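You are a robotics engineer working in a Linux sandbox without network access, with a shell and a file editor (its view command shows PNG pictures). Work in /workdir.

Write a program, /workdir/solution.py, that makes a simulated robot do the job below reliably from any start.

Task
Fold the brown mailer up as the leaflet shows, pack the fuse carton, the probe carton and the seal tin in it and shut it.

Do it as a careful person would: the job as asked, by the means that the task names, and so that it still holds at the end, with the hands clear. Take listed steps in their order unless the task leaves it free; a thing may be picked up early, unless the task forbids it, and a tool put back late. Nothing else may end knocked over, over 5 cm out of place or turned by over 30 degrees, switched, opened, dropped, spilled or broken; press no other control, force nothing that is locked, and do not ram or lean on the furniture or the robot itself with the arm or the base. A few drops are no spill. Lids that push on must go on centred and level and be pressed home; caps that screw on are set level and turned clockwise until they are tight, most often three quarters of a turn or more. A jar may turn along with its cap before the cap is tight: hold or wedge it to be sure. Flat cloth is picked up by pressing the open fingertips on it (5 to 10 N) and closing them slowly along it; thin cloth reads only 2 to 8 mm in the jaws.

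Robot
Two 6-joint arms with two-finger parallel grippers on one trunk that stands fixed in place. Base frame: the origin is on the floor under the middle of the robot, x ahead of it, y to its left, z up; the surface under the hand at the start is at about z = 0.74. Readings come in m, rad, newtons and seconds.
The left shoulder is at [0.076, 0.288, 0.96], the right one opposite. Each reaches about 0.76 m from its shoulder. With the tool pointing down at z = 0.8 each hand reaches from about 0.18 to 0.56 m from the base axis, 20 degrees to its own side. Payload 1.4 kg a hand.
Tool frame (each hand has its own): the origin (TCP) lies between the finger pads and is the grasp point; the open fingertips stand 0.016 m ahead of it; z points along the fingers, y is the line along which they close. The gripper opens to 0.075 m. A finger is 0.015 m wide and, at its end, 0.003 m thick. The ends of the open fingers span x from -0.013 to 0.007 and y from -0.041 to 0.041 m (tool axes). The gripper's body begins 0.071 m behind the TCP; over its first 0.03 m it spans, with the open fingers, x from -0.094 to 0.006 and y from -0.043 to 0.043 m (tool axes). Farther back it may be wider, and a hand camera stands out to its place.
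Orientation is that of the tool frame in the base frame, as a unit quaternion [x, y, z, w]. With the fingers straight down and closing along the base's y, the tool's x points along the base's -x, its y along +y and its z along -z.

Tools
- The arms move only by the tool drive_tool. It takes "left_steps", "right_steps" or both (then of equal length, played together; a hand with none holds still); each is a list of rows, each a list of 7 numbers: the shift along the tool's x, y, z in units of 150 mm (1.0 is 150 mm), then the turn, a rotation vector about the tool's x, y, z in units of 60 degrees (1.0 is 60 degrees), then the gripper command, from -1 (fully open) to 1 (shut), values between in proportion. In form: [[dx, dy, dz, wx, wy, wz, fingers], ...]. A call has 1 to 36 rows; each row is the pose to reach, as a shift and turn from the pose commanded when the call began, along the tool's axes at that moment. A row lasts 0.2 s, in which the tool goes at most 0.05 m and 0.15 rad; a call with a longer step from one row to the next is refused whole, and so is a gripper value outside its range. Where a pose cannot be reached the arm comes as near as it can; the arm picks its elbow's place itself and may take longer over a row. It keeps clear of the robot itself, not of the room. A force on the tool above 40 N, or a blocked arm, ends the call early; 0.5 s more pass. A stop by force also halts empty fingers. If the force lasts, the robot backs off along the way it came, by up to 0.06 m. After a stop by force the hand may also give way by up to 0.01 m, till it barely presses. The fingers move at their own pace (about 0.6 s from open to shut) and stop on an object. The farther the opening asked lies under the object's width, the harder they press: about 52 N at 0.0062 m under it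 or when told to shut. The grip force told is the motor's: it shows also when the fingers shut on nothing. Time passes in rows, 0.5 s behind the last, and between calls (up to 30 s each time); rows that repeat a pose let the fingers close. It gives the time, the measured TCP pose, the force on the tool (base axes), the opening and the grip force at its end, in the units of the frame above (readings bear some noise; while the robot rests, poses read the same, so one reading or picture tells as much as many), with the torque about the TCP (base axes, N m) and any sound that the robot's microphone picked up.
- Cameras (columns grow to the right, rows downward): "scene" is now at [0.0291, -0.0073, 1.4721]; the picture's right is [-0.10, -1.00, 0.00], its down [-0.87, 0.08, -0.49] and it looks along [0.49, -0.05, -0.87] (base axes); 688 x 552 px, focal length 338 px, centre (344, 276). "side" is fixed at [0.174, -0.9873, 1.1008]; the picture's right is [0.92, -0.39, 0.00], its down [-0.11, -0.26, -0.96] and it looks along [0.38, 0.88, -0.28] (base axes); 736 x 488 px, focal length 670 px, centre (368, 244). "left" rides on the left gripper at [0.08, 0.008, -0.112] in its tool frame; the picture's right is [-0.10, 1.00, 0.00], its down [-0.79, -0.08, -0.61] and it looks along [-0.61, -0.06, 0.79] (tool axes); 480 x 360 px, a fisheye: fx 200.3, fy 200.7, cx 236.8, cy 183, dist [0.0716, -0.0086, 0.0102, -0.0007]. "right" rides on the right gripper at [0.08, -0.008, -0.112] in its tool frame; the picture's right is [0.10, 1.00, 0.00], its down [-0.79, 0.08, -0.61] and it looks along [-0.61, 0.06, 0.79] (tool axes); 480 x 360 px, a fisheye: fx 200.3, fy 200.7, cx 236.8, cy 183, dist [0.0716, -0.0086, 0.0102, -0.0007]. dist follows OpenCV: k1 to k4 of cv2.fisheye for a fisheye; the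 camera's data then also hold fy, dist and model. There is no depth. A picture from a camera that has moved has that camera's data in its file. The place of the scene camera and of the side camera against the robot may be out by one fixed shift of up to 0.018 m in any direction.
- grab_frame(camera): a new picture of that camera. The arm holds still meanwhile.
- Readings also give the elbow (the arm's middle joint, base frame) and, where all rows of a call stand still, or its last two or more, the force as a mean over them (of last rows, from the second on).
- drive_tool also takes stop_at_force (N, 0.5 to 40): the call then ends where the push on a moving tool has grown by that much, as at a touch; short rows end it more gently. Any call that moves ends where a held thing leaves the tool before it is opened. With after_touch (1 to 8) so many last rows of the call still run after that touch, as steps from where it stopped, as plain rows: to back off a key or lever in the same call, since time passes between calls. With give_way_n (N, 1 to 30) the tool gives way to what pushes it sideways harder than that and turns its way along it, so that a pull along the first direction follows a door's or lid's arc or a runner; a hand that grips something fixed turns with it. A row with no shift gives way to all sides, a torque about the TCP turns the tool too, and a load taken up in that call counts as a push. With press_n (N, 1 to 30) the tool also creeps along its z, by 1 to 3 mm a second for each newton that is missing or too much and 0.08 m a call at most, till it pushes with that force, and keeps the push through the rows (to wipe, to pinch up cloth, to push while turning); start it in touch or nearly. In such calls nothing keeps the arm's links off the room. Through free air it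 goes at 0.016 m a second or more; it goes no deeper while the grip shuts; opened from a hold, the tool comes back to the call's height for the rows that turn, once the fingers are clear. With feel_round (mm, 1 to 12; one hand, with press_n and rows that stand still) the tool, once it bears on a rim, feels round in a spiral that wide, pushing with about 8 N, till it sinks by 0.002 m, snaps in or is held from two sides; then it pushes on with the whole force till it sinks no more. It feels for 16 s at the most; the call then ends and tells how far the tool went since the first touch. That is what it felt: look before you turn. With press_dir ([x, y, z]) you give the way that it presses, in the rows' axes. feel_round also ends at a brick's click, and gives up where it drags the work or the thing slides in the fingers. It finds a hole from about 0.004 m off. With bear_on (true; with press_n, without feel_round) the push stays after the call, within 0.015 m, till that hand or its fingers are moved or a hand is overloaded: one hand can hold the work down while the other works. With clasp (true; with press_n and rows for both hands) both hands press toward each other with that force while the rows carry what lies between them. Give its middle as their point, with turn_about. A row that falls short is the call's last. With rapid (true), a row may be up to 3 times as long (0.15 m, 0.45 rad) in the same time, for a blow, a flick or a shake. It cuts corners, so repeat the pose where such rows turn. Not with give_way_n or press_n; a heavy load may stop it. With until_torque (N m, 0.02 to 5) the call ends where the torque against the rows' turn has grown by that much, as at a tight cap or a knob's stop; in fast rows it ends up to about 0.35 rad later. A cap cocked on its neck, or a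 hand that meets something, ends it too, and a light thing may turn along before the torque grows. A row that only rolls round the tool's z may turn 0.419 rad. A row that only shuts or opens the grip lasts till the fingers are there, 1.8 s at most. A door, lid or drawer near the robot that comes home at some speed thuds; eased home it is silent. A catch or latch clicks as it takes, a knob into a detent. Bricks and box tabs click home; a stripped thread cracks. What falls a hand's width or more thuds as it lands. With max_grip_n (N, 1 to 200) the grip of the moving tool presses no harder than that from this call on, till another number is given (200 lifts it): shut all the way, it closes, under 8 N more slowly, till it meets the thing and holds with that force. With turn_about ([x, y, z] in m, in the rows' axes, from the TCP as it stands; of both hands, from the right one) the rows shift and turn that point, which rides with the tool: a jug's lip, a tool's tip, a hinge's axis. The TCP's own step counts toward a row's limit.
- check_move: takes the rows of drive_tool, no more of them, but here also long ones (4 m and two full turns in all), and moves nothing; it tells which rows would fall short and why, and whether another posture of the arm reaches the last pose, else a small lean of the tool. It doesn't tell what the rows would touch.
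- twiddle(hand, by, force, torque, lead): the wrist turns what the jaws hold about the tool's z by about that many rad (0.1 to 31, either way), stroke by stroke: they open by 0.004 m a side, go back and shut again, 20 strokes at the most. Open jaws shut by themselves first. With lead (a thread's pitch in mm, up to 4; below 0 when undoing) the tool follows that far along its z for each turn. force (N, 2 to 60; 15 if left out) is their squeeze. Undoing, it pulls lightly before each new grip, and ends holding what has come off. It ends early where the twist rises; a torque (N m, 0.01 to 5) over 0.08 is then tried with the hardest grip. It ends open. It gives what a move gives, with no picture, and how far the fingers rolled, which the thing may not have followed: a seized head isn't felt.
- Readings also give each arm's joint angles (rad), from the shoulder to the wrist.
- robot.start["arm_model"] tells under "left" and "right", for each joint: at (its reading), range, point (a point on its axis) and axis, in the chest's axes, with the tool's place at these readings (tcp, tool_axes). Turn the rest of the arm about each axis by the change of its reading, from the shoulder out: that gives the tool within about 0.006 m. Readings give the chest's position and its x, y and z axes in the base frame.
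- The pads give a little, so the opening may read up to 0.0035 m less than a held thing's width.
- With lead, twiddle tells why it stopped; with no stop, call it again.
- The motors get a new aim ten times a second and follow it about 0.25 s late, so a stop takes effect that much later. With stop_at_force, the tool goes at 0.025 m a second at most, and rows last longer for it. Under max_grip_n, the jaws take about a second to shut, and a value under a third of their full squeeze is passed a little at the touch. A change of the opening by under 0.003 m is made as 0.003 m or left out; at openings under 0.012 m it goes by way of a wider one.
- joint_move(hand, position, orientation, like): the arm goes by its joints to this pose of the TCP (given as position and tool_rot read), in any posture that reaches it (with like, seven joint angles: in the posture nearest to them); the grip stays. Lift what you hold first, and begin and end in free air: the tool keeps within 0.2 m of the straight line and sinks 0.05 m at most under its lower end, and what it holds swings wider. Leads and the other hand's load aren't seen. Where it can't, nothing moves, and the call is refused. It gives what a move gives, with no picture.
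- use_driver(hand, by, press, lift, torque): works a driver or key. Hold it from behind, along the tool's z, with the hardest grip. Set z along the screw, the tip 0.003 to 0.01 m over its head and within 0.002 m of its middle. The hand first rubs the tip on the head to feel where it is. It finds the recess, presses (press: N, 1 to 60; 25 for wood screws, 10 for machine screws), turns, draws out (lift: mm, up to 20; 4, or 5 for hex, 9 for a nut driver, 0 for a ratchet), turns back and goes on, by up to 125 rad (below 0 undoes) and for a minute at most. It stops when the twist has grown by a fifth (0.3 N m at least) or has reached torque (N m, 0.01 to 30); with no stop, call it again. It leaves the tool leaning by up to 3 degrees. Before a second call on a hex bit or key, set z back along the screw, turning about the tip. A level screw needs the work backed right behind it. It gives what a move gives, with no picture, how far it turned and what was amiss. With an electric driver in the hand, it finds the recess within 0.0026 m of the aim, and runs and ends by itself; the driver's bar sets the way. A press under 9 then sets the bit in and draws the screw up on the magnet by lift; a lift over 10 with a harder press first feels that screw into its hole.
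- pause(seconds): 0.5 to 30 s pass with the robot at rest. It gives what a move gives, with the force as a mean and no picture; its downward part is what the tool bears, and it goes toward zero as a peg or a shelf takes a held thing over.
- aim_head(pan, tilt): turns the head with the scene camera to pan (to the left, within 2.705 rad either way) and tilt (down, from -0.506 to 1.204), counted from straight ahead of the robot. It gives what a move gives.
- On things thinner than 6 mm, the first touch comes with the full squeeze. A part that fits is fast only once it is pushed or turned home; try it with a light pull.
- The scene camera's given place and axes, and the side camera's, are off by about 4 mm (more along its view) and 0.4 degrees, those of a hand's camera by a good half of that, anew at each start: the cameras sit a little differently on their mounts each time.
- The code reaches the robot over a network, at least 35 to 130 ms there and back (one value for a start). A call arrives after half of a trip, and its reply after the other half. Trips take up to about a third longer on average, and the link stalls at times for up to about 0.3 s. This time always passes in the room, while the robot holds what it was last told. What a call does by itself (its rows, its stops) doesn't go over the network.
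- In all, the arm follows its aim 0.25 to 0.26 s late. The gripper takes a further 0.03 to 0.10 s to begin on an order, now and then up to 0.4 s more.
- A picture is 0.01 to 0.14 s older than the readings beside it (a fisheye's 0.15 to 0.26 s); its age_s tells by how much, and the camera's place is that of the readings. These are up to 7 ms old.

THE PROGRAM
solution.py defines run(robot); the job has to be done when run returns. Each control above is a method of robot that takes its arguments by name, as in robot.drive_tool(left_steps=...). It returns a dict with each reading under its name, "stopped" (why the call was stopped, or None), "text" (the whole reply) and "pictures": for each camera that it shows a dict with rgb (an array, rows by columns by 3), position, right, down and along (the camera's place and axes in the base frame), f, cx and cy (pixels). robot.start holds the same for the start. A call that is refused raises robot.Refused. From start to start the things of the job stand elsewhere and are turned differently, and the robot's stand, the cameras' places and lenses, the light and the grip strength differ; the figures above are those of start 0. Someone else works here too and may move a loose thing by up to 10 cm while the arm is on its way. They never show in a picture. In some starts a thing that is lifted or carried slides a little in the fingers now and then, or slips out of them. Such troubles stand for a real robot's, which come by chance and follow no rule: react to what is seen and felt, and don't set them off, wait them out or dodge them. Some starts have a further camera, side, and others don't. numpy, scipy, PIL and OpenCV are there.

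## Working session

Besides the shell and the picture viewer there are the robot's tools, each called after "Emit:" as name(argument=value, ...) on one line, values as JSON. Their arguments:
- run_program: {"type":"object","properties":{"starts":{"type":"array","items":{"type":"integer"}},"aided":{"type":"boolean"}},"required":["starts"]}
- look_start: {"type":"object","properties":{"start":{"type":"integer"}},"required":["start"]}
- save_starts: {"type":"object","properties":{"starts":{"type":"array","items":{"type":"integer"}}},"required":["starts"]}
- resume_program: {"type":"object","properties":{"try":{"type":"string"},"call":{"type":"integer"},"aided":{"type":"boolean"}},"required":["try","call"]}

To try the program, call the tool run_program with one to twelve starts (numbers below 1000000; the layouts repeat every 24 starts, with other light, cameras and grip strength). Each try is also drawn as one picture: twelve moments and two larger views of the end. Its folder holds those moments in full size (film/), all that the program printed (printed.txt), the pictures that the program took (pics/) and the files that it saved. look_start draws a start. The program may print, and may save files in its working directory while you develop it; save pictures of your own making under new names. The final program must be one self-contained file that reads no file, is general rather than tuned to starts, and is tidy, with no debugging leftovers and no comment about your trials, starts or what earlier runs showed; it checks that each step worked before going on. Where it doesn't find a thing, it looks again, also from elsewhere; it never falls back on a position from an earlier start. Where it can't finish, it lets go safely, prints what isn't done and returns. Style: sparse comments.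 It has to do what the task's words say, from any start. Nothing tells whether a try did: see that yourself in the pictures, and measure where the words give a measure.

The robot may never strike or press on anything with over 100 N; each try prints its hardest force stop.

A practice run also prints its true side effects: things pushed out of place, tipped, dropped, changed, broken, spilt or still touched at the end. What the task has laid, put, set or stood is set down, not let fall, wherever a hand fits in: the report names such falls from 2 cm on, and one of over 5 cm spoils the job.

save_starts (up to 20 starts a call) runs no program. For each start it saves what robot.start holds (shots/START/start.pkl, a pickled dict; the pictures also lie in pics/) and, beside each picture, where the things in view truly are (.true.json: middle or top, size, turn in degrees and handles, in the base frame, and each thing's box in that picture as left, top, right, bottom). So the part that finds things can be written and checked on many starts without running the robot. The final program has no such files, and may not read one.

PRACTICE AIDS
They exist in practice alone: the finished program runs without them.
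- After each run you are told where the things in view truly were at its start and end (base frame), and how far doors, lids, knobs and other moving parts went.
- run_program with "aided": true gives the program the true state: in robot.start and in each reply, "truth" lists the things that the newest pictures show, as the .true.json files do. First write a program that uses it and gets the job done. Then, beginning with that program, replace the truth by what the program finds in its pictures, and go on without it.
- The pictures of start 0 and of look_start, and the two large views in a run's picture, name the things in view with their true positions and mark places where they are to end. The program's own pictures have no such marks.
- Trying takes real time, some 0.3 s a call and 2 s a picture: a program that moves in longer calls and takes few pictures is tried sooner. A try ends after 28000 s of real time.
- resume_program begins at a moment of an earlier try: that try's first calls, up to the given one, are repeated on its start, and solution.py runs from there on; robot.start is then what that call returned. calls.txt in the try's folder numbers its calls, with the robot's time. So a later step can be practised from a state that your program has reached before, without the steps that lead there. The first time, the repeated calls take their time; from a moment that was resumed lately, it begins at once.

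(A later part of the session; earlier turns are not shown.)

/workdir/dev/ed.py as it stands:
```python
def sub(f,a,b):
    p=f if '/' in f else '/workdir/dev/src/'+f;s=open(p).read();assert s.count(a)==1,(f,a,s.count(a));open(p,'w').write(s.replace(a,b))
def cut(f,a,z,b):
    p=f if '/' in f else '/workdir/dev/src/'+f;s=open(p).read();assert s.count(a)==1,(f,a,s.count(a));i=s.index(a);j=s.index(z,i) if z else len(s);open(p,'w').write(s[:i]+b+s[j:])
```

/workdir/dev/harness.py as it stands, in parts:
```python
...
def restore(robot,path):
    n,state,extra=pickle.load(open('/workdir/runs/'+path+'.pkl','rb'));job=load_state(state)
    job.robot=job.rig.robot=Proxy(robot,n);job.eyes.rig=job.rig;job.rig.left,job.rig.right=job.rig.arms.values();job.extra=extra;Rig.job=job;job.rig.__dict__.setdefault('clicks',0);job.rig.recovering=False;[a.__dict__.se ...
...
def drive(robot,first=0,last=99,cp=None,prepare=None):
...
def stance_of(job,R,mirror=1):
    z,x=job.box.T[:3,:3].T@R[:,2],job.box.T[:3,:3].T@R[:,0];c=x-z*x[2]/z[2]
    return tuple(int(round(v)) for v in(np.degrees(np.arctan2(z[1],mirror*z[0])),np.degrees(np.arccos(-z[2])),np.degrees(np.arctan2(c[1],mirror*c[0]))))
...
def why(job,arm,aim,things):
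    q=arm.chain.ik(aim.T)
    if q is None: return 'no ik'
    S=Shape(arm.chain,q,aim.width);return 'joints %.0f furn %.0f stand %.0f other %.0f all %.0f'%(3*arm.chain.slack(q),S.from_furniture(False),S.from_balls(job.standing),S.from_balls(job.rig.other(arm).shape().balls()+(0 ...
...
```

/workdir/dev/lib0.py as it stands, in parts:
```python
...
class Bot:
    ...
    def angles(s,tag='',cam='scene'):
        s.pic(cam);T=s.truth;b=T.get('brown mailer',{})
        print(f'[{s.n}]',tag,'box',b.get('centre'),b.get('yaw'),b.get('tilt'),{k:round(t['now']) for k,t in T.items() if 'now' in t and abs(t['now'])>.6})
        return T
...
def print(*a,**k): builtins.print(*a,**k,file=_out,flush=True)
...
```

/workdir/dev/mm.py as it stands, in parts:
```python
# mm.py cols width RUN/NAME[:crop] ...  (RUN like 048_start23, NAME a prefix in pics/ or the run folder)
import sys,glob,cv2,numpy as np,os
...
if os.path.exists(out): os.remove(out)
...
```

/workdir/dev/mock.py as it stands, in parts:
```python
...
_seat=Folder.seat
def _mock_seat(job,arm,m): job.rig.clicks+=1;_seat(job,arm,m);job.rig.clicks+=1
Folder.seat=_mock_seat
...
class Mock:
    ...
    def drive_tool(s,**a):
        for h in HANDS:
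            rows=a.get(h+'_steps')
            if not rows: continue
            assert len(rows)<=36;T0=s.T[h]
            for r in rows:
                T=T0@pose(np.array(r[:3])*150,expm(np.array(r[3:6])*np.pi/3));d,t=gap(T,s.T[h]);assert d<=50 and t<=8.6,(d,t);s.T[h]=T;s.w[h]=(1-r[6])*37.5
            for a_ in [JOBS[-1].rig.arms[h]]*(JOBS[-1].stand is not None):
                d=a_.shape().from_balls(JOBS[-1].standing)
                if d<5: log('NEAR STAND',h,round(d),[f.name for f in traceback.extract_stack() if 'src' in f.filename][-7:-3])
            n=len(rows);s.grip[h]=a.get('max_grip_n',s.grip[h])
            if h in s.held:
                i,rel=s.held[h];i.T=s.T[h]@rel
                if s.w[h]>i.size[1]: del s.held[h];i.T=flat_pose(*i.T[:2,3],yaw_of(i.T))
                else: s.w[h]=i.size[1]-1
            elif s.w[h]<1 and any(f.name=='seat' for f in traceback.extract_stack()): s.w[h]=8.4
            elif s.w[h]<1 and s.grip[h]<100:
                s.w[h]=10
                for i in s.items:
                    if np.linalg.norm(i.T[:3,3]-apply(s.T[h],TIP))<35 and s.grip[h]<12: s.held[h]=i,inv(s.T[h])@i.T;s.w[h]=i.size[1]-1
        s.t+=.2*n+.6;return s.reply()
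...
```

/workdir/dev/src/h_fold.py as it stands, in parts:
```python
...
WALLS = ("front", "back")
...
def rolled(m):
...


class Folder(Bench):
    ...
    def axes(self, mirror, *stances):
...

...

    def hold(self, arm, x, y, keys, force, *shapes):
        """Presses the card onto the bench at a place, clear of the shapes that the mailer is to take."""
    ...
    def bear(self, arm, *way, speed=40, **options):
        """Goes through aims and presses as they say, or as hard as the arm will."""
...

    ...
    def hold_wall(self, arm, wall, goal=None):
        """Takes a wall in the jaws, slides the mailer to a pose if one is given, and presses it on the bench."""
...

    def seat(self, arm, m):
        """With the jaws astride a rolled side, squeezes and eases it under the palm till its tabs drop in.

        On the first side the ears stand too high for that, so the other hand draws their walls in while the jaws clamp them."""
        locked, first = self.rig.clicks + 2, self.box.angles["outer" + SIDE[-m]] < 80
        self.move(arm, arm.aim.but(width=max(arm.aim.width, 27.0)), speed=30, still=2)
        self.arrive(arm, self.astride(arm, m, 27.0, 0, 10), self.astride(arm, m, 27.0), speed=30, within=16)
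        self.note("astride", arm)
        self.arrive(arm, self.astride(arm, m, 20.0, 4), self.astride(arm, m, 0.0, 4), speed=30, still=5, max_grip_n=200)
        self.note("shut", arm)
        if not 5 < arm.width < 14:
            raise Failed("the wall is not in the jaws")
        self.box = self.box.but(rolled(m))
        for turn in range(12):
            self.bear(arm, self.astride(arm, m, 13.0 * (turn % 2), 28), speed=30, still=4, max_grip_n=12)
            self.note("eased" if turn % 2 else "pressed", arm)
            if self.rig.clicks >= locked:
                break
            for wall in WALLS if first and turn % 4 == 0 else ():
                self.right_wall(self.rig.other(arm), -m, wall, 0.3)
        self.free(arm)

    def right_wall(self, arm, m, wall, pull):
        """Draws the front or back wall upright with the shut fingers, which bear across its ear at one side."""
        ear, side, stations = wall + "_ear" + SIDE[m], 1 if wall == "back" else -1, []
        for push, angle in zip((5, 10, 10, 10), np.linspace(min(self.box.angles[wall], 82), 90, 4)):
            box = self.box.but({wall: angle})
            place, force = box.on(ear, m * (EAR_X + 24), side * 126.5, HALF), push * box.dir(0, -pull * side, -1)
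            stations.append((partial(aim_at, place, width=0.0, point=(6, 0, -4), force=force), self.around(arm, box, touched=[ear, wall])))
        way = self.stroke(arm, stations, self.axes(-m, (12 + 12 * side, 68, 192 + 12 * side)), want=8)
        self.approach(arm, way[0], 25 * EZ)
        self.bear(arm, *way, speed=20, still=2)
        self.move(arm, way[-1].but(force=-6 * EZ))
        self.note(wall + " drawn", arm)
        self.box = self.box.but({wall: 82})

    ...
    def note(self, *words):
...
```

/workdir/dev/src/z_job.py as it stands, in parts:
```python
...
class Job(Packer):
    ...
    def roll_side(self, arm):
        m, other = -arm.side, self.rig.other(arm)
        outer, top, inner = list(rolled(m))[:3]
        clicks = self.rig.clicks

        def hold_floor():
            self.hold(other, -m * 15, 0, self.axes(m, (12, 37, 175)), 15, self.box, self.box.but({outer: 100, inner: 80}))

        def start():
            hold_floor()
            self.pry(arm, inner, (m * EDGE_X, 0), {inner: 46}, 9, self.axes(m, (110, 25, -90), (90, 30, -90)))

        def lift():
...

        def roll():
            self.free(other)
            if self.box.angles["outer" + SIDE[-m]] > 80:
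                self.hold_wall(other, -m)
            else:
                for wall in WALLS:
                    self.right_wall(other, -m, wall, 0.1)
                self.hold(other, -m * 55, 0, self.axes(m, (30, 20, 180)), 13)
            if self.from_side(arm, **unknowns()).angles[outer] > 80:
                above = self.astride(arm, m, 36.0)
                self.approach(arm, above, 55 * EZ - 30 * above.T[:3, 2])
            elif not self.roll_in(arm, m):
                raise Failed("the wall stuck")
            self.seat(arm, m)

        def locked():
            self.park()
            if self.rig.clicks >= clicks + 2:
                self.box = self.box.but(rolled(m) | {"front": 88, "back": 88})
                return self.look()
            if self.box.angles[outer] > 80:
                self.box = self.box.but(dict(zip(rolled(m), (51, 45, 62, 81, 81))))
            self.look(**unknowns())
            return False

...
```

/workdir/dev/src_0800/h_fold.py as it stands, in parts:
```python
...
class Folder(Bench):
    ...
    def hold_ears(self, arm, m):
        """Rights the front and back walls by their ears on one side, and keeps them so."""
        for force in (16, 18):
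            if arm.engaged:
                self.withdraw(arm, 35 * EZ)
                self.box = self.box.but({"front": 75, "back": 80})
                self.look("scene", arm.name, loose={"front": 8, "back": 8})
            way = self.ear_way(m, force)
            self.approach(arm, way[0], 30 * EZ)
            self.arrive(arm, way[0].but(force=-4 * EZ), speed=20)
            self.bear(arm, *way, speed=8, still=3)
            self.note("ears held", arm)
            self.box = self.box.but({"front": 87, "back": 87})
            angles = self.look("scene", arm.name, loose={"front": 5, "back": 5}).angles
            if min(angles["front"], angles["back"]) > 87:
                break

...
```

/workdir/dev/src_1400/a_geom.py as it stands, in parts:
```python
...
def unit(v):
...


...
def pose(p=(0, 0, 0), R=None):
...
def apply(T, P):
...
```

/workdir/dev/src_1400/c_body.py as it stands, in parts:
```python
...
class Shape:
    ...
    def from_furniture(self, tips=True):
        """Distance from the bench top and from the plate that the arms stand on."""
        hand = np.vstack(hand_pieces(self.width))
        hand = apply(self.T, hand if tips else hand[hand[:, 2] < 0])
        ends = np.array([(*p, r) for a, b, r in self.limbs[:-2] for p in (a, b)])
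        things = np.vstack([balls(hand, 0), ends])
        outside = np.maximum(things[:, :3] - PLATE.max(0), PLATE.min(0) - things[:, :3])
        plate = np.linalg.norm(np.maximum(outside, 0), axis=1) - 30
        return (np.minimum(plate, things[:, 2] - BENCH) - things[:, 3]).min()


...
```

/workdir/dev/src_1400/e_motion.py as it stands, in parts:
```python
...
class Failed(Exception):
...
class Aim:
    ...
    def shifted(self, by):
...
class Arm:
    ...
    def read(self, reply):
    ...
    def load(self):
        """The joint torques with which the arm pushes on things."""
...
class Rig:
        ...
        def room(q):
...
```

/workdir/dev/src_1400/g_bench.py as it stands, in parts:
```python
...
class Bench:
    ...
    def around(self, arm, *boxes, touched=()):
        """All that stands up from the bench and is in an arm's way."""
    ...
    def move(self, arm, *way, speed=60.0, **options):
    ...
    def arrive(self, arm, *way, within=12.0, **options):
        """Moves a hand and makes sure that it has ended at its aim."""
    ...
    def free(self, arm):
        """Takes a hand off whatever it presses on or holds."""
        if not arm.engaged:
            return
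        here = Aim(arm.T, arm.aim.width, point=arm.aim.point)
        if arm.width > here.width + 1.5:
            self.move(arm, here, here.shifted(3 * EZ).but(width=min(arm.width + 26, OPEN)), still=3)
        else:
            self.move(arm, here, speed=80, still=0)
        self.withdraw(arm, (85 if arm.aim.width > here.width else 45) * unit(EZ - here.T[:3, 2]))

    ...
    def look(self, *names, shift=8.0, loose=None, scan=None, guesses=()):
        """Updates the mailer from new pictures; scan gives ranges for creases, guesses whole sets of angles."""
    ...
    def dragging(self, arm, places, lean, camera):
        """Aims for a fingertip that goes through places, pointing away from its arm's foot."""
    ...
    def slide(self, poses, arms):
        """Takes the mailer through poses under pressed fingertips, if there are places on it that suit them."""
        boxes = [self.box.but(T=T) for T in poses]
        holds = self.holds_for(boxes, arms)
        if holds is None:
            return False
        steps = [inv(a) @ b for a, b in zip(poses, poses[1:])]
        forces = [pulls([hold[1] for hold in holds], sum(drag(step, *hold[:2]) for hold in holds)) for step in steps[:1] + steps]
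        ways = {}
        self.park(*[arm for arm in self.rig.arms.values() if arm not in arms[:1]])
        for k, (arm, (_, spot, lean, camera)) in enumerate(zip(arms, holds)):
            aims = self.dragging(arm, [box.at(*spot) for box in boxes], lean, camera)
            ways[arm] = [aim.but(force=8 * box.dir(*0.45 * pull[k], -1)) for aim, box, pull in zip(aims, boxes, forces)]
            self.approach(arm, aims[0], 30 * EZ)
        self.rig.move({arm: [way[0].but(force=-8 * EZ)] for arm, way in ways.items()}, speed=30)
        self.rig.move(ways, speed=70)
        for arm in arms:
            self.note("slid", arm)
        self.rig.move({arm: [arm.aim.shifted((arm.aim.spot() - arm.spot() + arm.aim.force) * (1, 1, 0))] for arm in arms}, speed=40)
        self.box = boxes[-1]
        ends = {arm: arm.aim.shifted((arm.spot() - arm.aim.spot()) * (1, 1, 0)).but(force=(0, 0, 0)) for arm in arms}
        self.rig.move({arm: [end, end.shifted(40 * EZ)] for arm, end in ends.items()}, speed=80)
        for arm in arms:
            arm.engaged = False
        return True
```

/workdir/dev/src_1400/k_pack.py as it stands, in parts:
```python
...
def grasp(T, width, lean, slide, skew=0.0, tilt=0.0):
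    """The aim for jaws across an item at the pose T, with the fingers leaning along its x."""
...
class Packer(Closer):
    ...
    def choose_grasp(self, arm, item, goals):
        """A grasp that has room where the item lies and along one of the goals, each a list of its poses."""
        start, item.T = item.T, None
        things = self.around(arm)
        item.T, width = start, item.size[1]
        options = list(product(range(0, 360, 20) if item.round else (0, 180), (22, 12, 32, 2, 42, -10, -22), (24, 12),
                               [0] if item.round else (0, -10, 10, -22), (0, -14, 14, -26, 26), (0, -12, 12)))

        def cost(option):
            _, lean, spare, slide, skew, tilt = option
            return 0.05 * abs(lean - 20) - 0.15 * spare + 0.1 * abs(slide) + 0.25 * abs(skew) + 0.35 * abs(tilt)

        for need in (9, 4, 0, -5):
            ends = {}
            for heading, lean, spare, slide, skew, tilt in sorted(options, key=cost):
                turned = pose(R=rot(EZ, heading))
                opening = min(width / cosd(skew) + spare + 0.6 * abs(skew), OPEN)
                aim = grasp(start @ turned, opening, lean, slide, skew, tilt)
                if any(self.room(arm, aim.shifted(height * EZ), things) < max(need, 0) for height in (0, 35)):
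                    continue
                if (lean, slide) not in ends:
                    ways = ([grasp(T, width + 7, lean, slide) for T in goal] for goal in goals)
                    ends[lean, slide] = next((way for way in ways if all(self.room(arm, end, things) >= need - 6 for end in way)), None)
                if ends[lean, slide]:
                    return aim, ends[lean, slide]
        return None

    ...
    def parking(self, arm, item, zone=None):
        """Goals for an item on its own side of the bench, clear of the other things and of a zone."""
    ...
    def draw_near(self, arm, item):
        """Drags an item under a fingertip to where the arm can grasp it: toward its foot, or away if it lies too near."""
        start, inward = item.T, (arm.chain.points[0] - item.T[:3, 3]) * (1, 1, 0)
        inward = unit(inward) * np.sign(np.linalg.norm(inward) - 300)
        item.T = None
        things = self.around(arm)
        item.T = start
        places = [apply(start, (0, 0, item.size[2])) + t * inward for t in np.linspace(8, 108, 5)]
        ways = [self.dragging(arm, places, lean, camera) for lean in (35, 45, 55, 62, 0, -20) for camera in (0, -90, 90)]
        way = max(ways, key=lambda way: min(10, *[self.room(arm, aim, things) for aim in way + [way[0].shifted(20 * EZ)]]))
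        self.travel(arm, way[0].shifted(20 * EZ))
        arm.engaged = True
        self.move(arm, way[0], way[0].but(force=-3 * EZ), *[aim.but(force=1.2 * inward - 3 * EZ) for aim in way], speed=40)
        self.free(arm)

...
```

```bash
cd /workdir/dev; mkdir -p /tmp/w; cat > /tmp/w/t13.py <<'E'
import os;os.chdir('/tmp/w')
exec(open('/workdir/dev/harness.py').read())
import builtins;P=builtins.print
class R: start={};Refused=Exception
job=restore(R,'055_start13/cp_1');arm=job.rig.right;item=job.items[2]
P(item.T[:3,3],np.degrees(arm.offset))
st,item.T=item.T,None;things=job.around(arm);item.T=st
for lean in (-42,-32,-22,-10,2,12,22,32,42):
    row=[]
    for h in range(0,360,20):
        a=grasp(st@pose(R=rot(EZ,h)),75,lean,0);row.append(min(job.room(arm,a.shifted(z*EZ),things) for z in (0,35)))
    P(lean,' '.join('%4.0f'%v for v in row))
a,way=job.choose_grasp(arm,item,job.parking(arm,item));P(stance_of(job,a.T[:3,:3]),a.T[:3,2],a.T[:3,0],why(job,arm,a,things),np.degrees(arm.chain.ik(a.T)))
P(np.degrees(arm.chain.low),np.degrees(arm.chain.high))
for lean in (35,45,55,62,20,0,-20,-35,-45):
    row=[]
    for cam in (0,-45,45,-90,90,-135,135,180):
        inward=-unit((arm.chain.points[0]-st[:3,3])*(1,1,0))
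        places=[apply(st,(0,0,16))+t*inward for t in np.linspace(8,108,5)]
        way=job.dragging(arm,places,lean,cam);row.append(min(job.room(arm,x,things) for x in way+[way[0].shifted(20*EZ)]))
    P('drag',lean,' '.join('%4.0f'%v for v in row))
E
python3 /tmp/w/t13.py
```

```text
[ 220.9 -220.3  740. ] [-1.2  0.2 -0.3 -0.1  0.1  0.1]
-42    2    2    2    2   -1  -18  -64  -70  -70 -100 -100 -100 -100  -18   -1    2    2    2
-32   22   20   19   14   -3  -30  -53  -70  -70 -100 -100 -100 -100  -30   -3   14   19   20
-22   -3   -7   -4    5   -5  -29  -35  -60  -66 -100 -100 -100 -100  -29   -5    5   -4   -7
-10  -30  -30  -29  -11   -8  -27  -30  -33  -44 -100 -100 -100 -100  -27   -8  -11  -29  -30
2  -41  -41  -30  -24  -11  -24  -30  -30 -100 -100 -100 -100 -100  -24  -11  -24  -30  -41
12  -41  -41  -41  -30  -13  -21  -30  -30 -100 -100 -100 -100 -100 -100  -13  -30  -41  -41
22  -41  -41  -41  -30  -16  -19  -30 -100 -100 -100 -100 -100 -100 -100  -16  -30  -41  -41
32 -100 -100 -100  -33  -18  -15  -20 -100 -100 -100 -100 -100 -100 -100 -100  -33  -41  -41
42 -100 -100 -100 -100  -20  -12 -100 -100 -100 -100 -100 -100 -100 -100 -100 -100  -43  -46
(-30, 43, 137) [-0.3  0.6 -0.7] [-0.  -0.8 -0.7] joints 42 furn 12 stand 278 other 518 all 278 [  -1.2   21.4  143.8   36.    51.2 -104.1]
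[-148.  -88.    2.  -88.    2. -118.] [173. 118. 175.  88. 178. 118.]
drag 35 -100 -100 -100 -100 -100 -100 -100 -100
drag 45 -100 -100 -100 -100 -100 -100 -100 -100
drag 55 -100 -100 -100 -100 -100 -100 -100 -100
drag 62 -100 -100 -100 -100 -100 -100 -100 -100
drag 20  -41  -41  -30  -30  -34 -100 -100 -100
drag 0  -30  -30    3   -9  -21 -100 -100 -100
drag -20   -4  -11   39   26    6 -100 -100 -100
drag -35   29   23   35   40   29 -100 -100 -100
drag -45 -100 -100 -100 -100 -100 -100 -100 -100
```

```bash
cd /workdir; grep -n -B6 -A8 'passed its limit' runs/055_start7/out.txt | cut -c1-270; grep -n -B8 -A3 'out of the right' runs/055_start23/out.txt | cut -c1-250; ls runs/055_start7 | grep -v fit_
```

```text
42-[107] slid r at [ 85.2 -55.3   3.8] off [0.7 2.3 0.8] push [ 4.1 -0.  -8.3] felt [ 3.8 -0.6 -8.7] w 0.0
43-[108] slid box [432, 105, 741] 64.0 0 
44-[110] -- move the mailer
45-[113] fit  m=0.91 s=0.91 n=192 [435.7 111.6 740. ] 65.8 | true [434, 107, 742] 65.0 
46-[113] -- slide cost 0.88 [('inner+', 210, 35, 20, -80), ('inner-', -210, -35, 35, 0)]
47-[116] fit  m=1.00 s=1.00 n=305 [434.4 111.2 740. ] 65.5 | true [434, 107, 742] 65.0 
48:   ![121] stopped in row 15 (right hand): the force on the tool passed its limit at 40 N (the readings are from after the stop); the commanded pose is now the measured one
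49-     stop left tip [384. 355. 746.] aim [354. 355. 744.] cmd [288. 345. 718.] q [ -1.  22. 142.  -6.  93. -69.] qc [ -1.  21. 150.   1.  91. -66.] furn 66 stand 408 fix 69 other 290 felt [-3.  0.  2.] ['step', 'leg', 'slide_toward']
50-     stop right tip [512. -41. 747.] aim [532. -27. 748.] cmd [514. -34. 714.] q [30. 47. 96.  2. 91.  2.] qc [30. 55. 87.  8. 90.  2.] furn 43 stand 38 fix 38 other 290 felt [-1. -0.  0.] ['step', 'leg', 'slide_toward']
51-[122] slid l at [199.5 154.2   3.3] off [0. 0. 0.] push [ 0.8 -1.2 -0.9] felt [ 0.9 -1.5 -0.8] w 0.0
52-[123] slid box [439, 149, 742] 90.0 0 
53-[123] slid r at [-113.3 -128.1    0.4] off [0. 0. 0.] push [-0.5  0.8  0.2] felt [-0.6  0.8  0.2] w 0.0
54-[124] slid box [439, 149, 742] 90.0 0 
55-[126] -- move the mailer
56-[131] fit  m=0.98 s=0.98 n=200 [439.2 153.1 740. ] 90.6 | true [439, 149, 742] 90.0 
43-[106] -- move the mailer
44-[109] fit  m=1.00 s=1.00 n=164 [441.2 106.6 740. ] 96.5 | true [445, 103, 742] 96.0 
45-[109] -- slide cost 0.90 [('outer+', 140, -35, 20, -80), ('inner-', -210, 35, 20, 0)]
46-[112] fit  m=0.99 s=0.99 n=318 [440.6 106.1 740. ] 96.6 | true [445, 103, 742] 96.0 
47-[117] slid l at [157.6 102.2   5.5] off [-3.6 -6.9  2.6] push [-0.5  4.  -9.7] felt [-0.9  4.2 -7.1] w 0.0
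48-[118] slid box [418, 137, 741] 131.0 0 
49-[118] slid r at [-131.1  -90.4    3. ] off [ 1.6  3.2 -0. ] push [ 3.1 -3.2 -8.8] felt [ 3.5 -2.8 -8.2] w 0.0
50-[119] slid box [418, 137, 741] 131.0 0 
51:Trying to move the mailer: a place is out of the right arm's reach.
52-[126] -- move the mailer
53-[127] fit  m=1.00 s=1.00 n=169 [411.1 142.5 740. ] 134.1 | true [416, 139, 742] 133.0 
54-[127] -- slide cost 0.98 [('front', 70, -105, 20, -80), ('inner-', -210, 35, 35, 0)]
calls.txt
cp_1.pkl
cp_2.pkl
cp_3.pkl
cp_4.pkl
cp_5.pkl
cp_6.pkl
cp_7.pkl
cp_8.pkl
cp_9.pkl
film
film.png
out.txt
pics
printed.txt
solution.py
```

```bash
cd /workdir; ls runs/055_start7/pics | grep png | awk -F_ '$1>135 && $1<170' | tr '\n' ' '; grep "^stand" runs/055_start7/out.txt; cat runs/055_start7/printed.txt | head -5 | cut -c1-400; python3 -c "
import json;print(json.load(open('/workdir/dev/stands.json'))['7'])"; sed -n '/^def stand_piece/,/^def find_bench/p' dev/src/e_find.py
```

```text
136_left.png 144_left.png 145_right.png 153_scene.png 155_scene.png 156_left.png 163_left.png 164_right.png stand [557.5 -95. ] -75.0 limits [ 185.   745.  -548.4  748. ] doubt [np.float64(3.4), np.float64(3.1)]
[557.5, -95.0, -75, 185.0, 748.0]
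def stand_piece(T):
    return apply(T, np.vstack([on_board(rectangle((0, BOARD[0]), (0, BOARD[1]))), block((0, BOARD[0]), [190], [0])]))


class Item:
    """One of the things to pack; its frame lies under its middle, with x along its length."""

    def __init__(self, name, size, colour):
        self.name, self.size, self.colour = name, vec(*size), colour
        self.round, self.T, self.packed = size[0] == size[1], None, False

    def outline(self, margin=0.0):
        a, b = self.size[:2] / 2 + margin
        return np.array([(a * cosd(t), a * sind(t)) for t in range(0, 360, 15)] if self.round else rectangle((-a, a), (-b, b)))

    def corners(self, T=None):
        return apply(self.T if T is None else T, [(x, y, z) for x, y in self.outline() for z in (0, self.size[2])])

    def balls(self, T=None):
        radius = self.size[2] / 2
        ring = np.vstack([resample(self.outline(-radius + 1), 8), [(0, 0)]])
        return balls(apply(self.T if T is None else T, np.column_stack([ring, np.full(len(ring), radius)])), radius)

    def mask(self, pic):
        _, g, b = pic.colour.transpose(2, 0, 1)
        if self.colour == "white":
            return cv2.morphologyEx(tones(pic)[1].astype(np.uint8), cv2.MORPH_CLOSE, np.ones((3, 3), np.uint8)) > 0
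        own = pic.warmth < -0.42 if self.colour == "blue" else (g + 8 > 1.7 * (b + 8)) & (pic.warmth > 0.7) & (g - b > 56)
        filled = np.zeros(pic.size, np.uint8)
        joined = cv2.morphologyEx(own.astype(np.uint8), cv2.MORPH_CLOSE, np.ones((5, 5), np.uint8))
        for contour in cv2.findContours(joined, cv2.RETR_EXTERNAL, cv2.CHAIN_APPROX_SIMPLE)[0]:
            cv2.fillConvexPoly(filled, cv2.convexHull(contour), 1)
        return filled > 0


def make_items():
    return [Item("probe carton", (85, 36, 20), "white"), Item("fuse carton", (72, 44, 16), "yellow"),
            Item("seal tin", (53, 53, 16), "blue")]


def find_item(pics, item, limits, reach):
    """The pose of an item that lies flat within the bench's limits and within reach of where it was, or None."""
    plan, masks = Plan(3.0, item.size[2] - 3, *limits), [item.mask(pic) for pic in pics]
    views = sum(plan.of(pic, np.ones(pic.size)) for pic in pics)
    seen = sum(plan.of(pic, mask) for pic, mask in zip(pics, masks)) / np.maximum(views, 1)
    _, blob, sizes, _ = cv2.connectedComponentsWithStats((seen > 0.6).astype(np.uint8))
    seen *= (blob == 0) | (sizes[blob, cv2.CC_STAT_AREA] * plan.step ** 2 < 2.6 * item.size[0] * item.size[1])
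    layers = [(1.3 * seen - 0.3 * np.minimum(views, 1), [item.outline()], []), (-1.6 * seen, [item.outline(22)], [item.outline(9)])]
    allowed = 1.0 if item.T is None else np.linalg.norm(plan.points - item.T[:3, 3], axis=2) < reach
    score, T = plan.search(layers, [0] if item.round else range(0, 180, 10), 85, allowed)
    if score < 0.36:
        return None
    ways = np.array([(cosd(t), sind(t)) for t in range(0, 360, 10)])

    def extent(pic, T):
        uv = pic.project(item.corners(T))
        return uv[(uv @ ways.T).argmax(0)]

    for reach in (10.0, 6.0, 4.0):
        rows, misses = [np.diag([0.05, 0.05, 0.05])], [np.zeros(3)]
        for pic, mask in zip(pics, masks):
            near = np.zeros(pic.size, np.uint8)
            grown = apply(T, [(x, y, z) for x, y in item.outline(reach) for z in (0, item.size[2])])
            pic.fill(near, cv2.convexHull(pic.project(grown).astype(np.float32))[:, 0])
            pixels = np.argwhere(mask & (near > 0) & (pic.hidden == 0))[:, ::-1]
            if len(pixels) < 30:
                continue
            ends = extent(pic, T)
            ok = pic.in_view(ends) & pic.in_view(ends + 3 * ways)
            reached = np.sum(ends * ways, axis=1)
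            nudges = [flat_pose(T[0, 3] + dx, T[1, 3] + dy, yaw_of(T) + turn) for dx, dy, turn in np.eye(3)]
            J = np.column_stack([np.sum(extent(pic, N) * ways, axis=1) - reached for N in nudges])
            miss = (pixels @ ways.T).max(0) + 0.3 - reached
            weight = ok / (1 + (miss / (0.3 * reach * np.linalg.norm(J[:, :2], axis=1).mean() + 1)) ** 2)
            rows.append(J * weight[:, None])
            misses.append(miss * weight)
        dx, dy, turn = np.linalg.lstsq(np.vstack(rows), np.concatenate(misses), None)[0]
        T = flat_pose(T[0, 3] + dx, T[1, 3] + dy, yaw_of(T) + turn * (not item.round))
    return T
```

```bash
cd /workdir; python3 dev/mm.py 3 520 055_start7/145_right 055_start7/136_left 055_start7/153_scene; sed -n '/^BOARD/,/^def stand_piece/p' dev/src/e_find.py | head -70
```

```text
3 (417, 1560, 3)
BOARD, BOARD_LEAN = (428.0, 305.0), 31.0


def on_board(points):
    return np.array([(a, b * sind(BOARD_LEAN), b * cosd(BOARD_LEAN)) for a, b in points])


def find_stand(pic):
    """The pose of the leaflet's stand: origin at the left end of its lower edge, x along that edge."""
    light, white = tones(pic)
    drawings = on_board((a + da, b + db) for a in (75, 215, 355) for b in (45, 130, 215)
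                        for da, db in ((0, 0), (-18, 0), (18, 0), (0, -12), (0, 12)))
    gutters = on_board(product((10, 145, 285, 420), range(10, 260, 20)))
    margins = on_board(product(range(20, 420, 25), (6, 295)))
    before = block(range(20, 420, 25), [-10], [0])
    layers = [(cv2.GaussianBlur((2 * mask.astype(np.float32) - 1) * (pic.hidden == 0), (0, 0), 1.5), points)
              for mask, points in ((pic.card, drawings), (white, gutters), (white, margins), (~light, before))]
    best = (-np.inf, vec(720, -150, -95))
    for step, count in ((vec(10, 10, 3), vec(22, 30, 11)), (vec(2.5, 2.5, 1), vec(6, 6, 4))):
        xs, ys, yaws = (middle + s * np.arange(-n, n + 1) for middle, s, n in zip(best[1], step, count))
        places = block(xs, ys, [BENCH])
        for yaw in yaws:
            score = sum(pic.sample(image, pic.project(places[:, None] + points @ rot(EZ, yaw).T)).mean(1) for image, points in layers)
            best = max(best, (score.max(), vec(*places[score.argmax(), :2], yaw)), key=lambda pair: pair[0])
    return flat_pose(*best[1]) if best[0] > 2 else None


def stand_balls(T):
    board = on_board(product(np.linspace(5, BOARD[0] - 5, 18), np.linspace(0, BOARD[1] - 5, 13))) + (0, 10, 0)
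    return balls(apply(T, np.vstack([board, block([5], range(30, 190, 25), [0])])), 17.0)


def stand_piece(T):
```

View /workdir/pics/m.png

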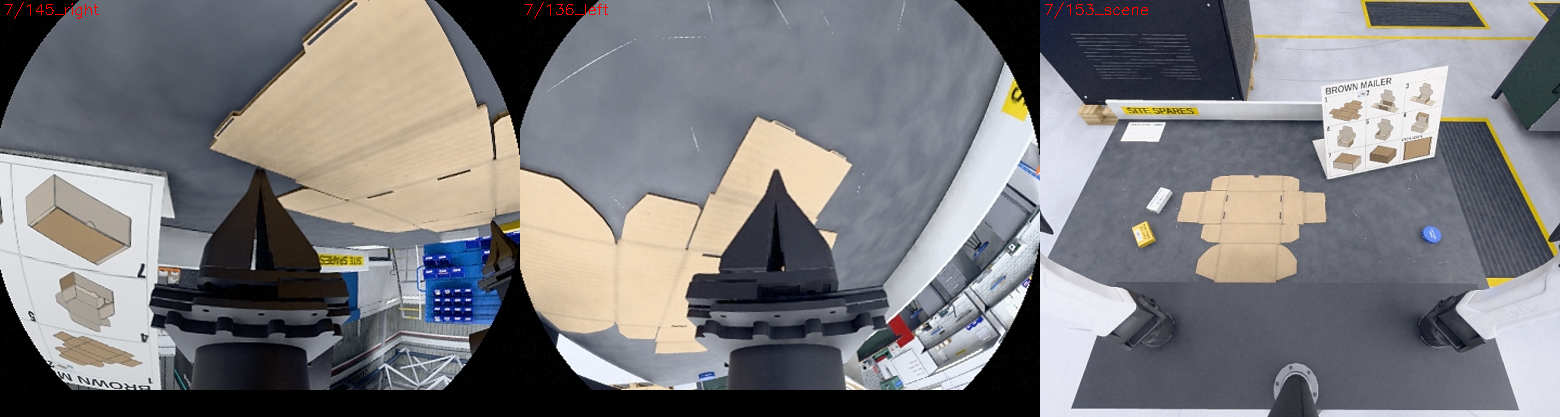

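```bash
cd /workdir/dev; cat > /tmp/w/e1.py <<'E'
exec(open('/workdir/dev/ed.py').read())
cut('h_fold.py','    def seat(self, arm, m):','    def right_wall(','''    def seat(self, arm, m):
        """With the jaws astride a rolled side, sets its tabs over their slots and presses them in with the palm.

        The slots leave little play, and the tabs drop in only once the jaws are eased. Tells whether both clicked."""
        jaws, locked = partial(self.astride, arm, m), self.rig.clicks + 2
        self.move(arm, arm.aim.but(width=max(arm.aim.width, 27.0)), speed=30, still=2)
        self.arrive(arm, jaws(27.0, 0, 10), jaws(27.0), speed=30, within=16)
        self.note("astride", arm)
        for width in (0.0, 9.3, 9.8, 8.8, 9.3, 10.4, 8.2, 9.5):
            self.arrive(arm, jaws(17.0, 6), jaws(width, 6), speed=30, still=5, max_grip_n=200, within=16)
            self.note("shut", arm)
            if not 5 < arm.width < 14:
                raise Failed("the wall is not in the jaws")
            self.box = self.box.but(rolled(m))
            self.bear(arm, jaws(width, 30), speed=30, still=2)
            self.note("pressed", arm)
            self.bear(arm, jaws(17.0, 30), speed=30, still=4)
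            self.note("eased", arm)
            if self.rig.clicks >= locked:
                return True
        return False

''')
sub('h_fold.py','def right_wall(self, arm, m, wall, pull):','def right_wall(self, arm, m, wall):')
sub('h_fold.py','push * box.dir(0, -pull * side, -1)','push * box.dir(0, -0.1 * side, -1)')
sub('z_job.py','''            self.free(other)
            if self.box.angles["outer" + SIDE[-m]] > 80:
                self.hold_wall(other, -m)
            else:
                for wall in WALLS:
                    self.right_wall(other, -m, wall, 0.1)
                self.hold(other, -m * 55, 0, self.axes(m, (30, 20, 180)), 13)
''','''            self.free(other)
            if first:
                right_walls()
                self.hold(other, -m * 55, 0, self.axes(m, (30, 20, 180)), 13)
            else:
                self.hold_wall(other, -m)
''')
sub('z_job.py','''            self.seat(arm, m)
''','''            if self.seat(arm, m) and first:
                right_walls()
''')
sub('z_job.py','''        def roll():
''','''        def right_walls():
            for wall in WALLS:
                self.right_wall(other, -m, wall)

        def roll():
''')
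sub('z_job.py','''        clicks = self.rig.clicks
''','''        clicks, first = self.rig.clicks, self.box.angles["outer" + SIDE[-m]] < 80
''')
sub('z_job.py','''{"front": 88, "back": 88})
                return self.look()''','''{"front": 87, "back": 87})
                return self.look(loose={"front": 2, "back": 2})''')
sub('g_bench.py','''        if arm.width > here.width + 1.5:
''','''        if arm.width > here.width + 1.5 or 6 < arm.width < 22:
''')
sub('g_bench.py','self.rig.move(ways, speed=70)','self.rig.move(ways, speed=70, stop_at_force=20)')
sub('c_body.py','axis=1) - 30','axis=1) - 38')
sub('k_pack.py','''(22, 12, 32, 2, 42, -10, -22), (24, 12),
                               [0] if item.round else (0, -10, 10, -22), (0, -14, 14, -26, 26), (0, -12, 12)))''','''(22, 12, 32, 2, 42, -10, -22, -32), (24, 12),
                               [0] if item.round else (0, -10, 10, -22), (0, -14, 14, -26, 26), [0] if item.round else (0, -8, 8)))''')
sub('k_pack.py','(35, 45, 55, 62, 0, -20)','(35, 45, 55, 62, 0, -20, -35)')
sub('mock.py' if 0 else '/workdir/dev/mock.py','def _mock_seat(job,arm,m): job.rig.clicks+=1;_seat(job,arm,m);job.rig.clicks+=1','def _mock_seat(job,arm,m): _seat(job,arm,m);job.rig.clicks+=2;return True')
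sub('/workdir/dev/mock.py',"elif s.w[h]<1 and any(f.name=='seat'","elif s.w[h]<8.4 and any(f.name=='seat'")
E
python3 /tmp/w/e1.py; cat > ../solution.py <<'E'
exec(open('/workdir/dev/harness.py').read())
def run(robot): drive(robot)
E
./mk.sh 13 15 23 11
```

```text
13:  cpu 85.57554960250854
15:    stroke right room -0 bend 1 [(168, 37, 5)] -> [(168, 38, 5)]
15:  cpu 94.37553715705872
23: NEAR STAND right -6 ['crease', 'approach', 'travel', 'travel']
23: NEAR STAND right 3 ['crease', 'approach', 'arrive', 'move']
23:  cpu 104.38633704185486
11: NEAR STAND right -1 ['crease', 'approach', 'travel', 'travel']
11:  cpu 97.09223461151123
```

```bash
cd /workdir/dev; for s in 13 15 23 11; do echo "$s: $(grep -c . /tmp/mock$s/out.txt) $(grep '^== FAILED\|^Trying' /tmp/mock$s/out.txt | head -3) $(grep '^== DONE' /tmp/mock$s/out.txt | tail -1)"; done; grep -B4 -A2 "NEAR STAND" /tmp/mock23/out.txt | cut -c1-200; cp -r src src_1500
```

```text
13: 241  == DONE 12 shutting the lid real 86
15: 256  == DONE 12 shutting the lid real 94
23: 260  == DONE 12 shutting the lid real 104
11: 258  == DONE 12 shutting the lid real 97
[243] fit  m=0.64 s=1.00 n=264 [431.7  -1.9 740. ] -89.9 | true [] None 
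[248] creased r at [ 68.5 -28.8  29.1] off [-0. -0. -0.] push [0.2 0.1 0.7] felt [0. 0. 0.] w 0.0
[251] -- fold the right front ear
[254] fit  m=1.00 s=1.00 n=301 [431.   -2.2 740. ] -89.8 | true [] None front=81~0(nan) back=79~0(nan) front_ear+=72~4(nan)
NEAR STAND right -6 ['crease', 'approach', 'travel', 'travel']
NEAR STAND right 3 ['crease', 'approach', 'arrive', 'move']
[257] creased r at [61.5 35.3 28.4] off [-0. -0. -0.] push [ 0.  -0.3  0.9] felt [0. 0. 0.] w 0.0
[260] -- fold the right back ear
```

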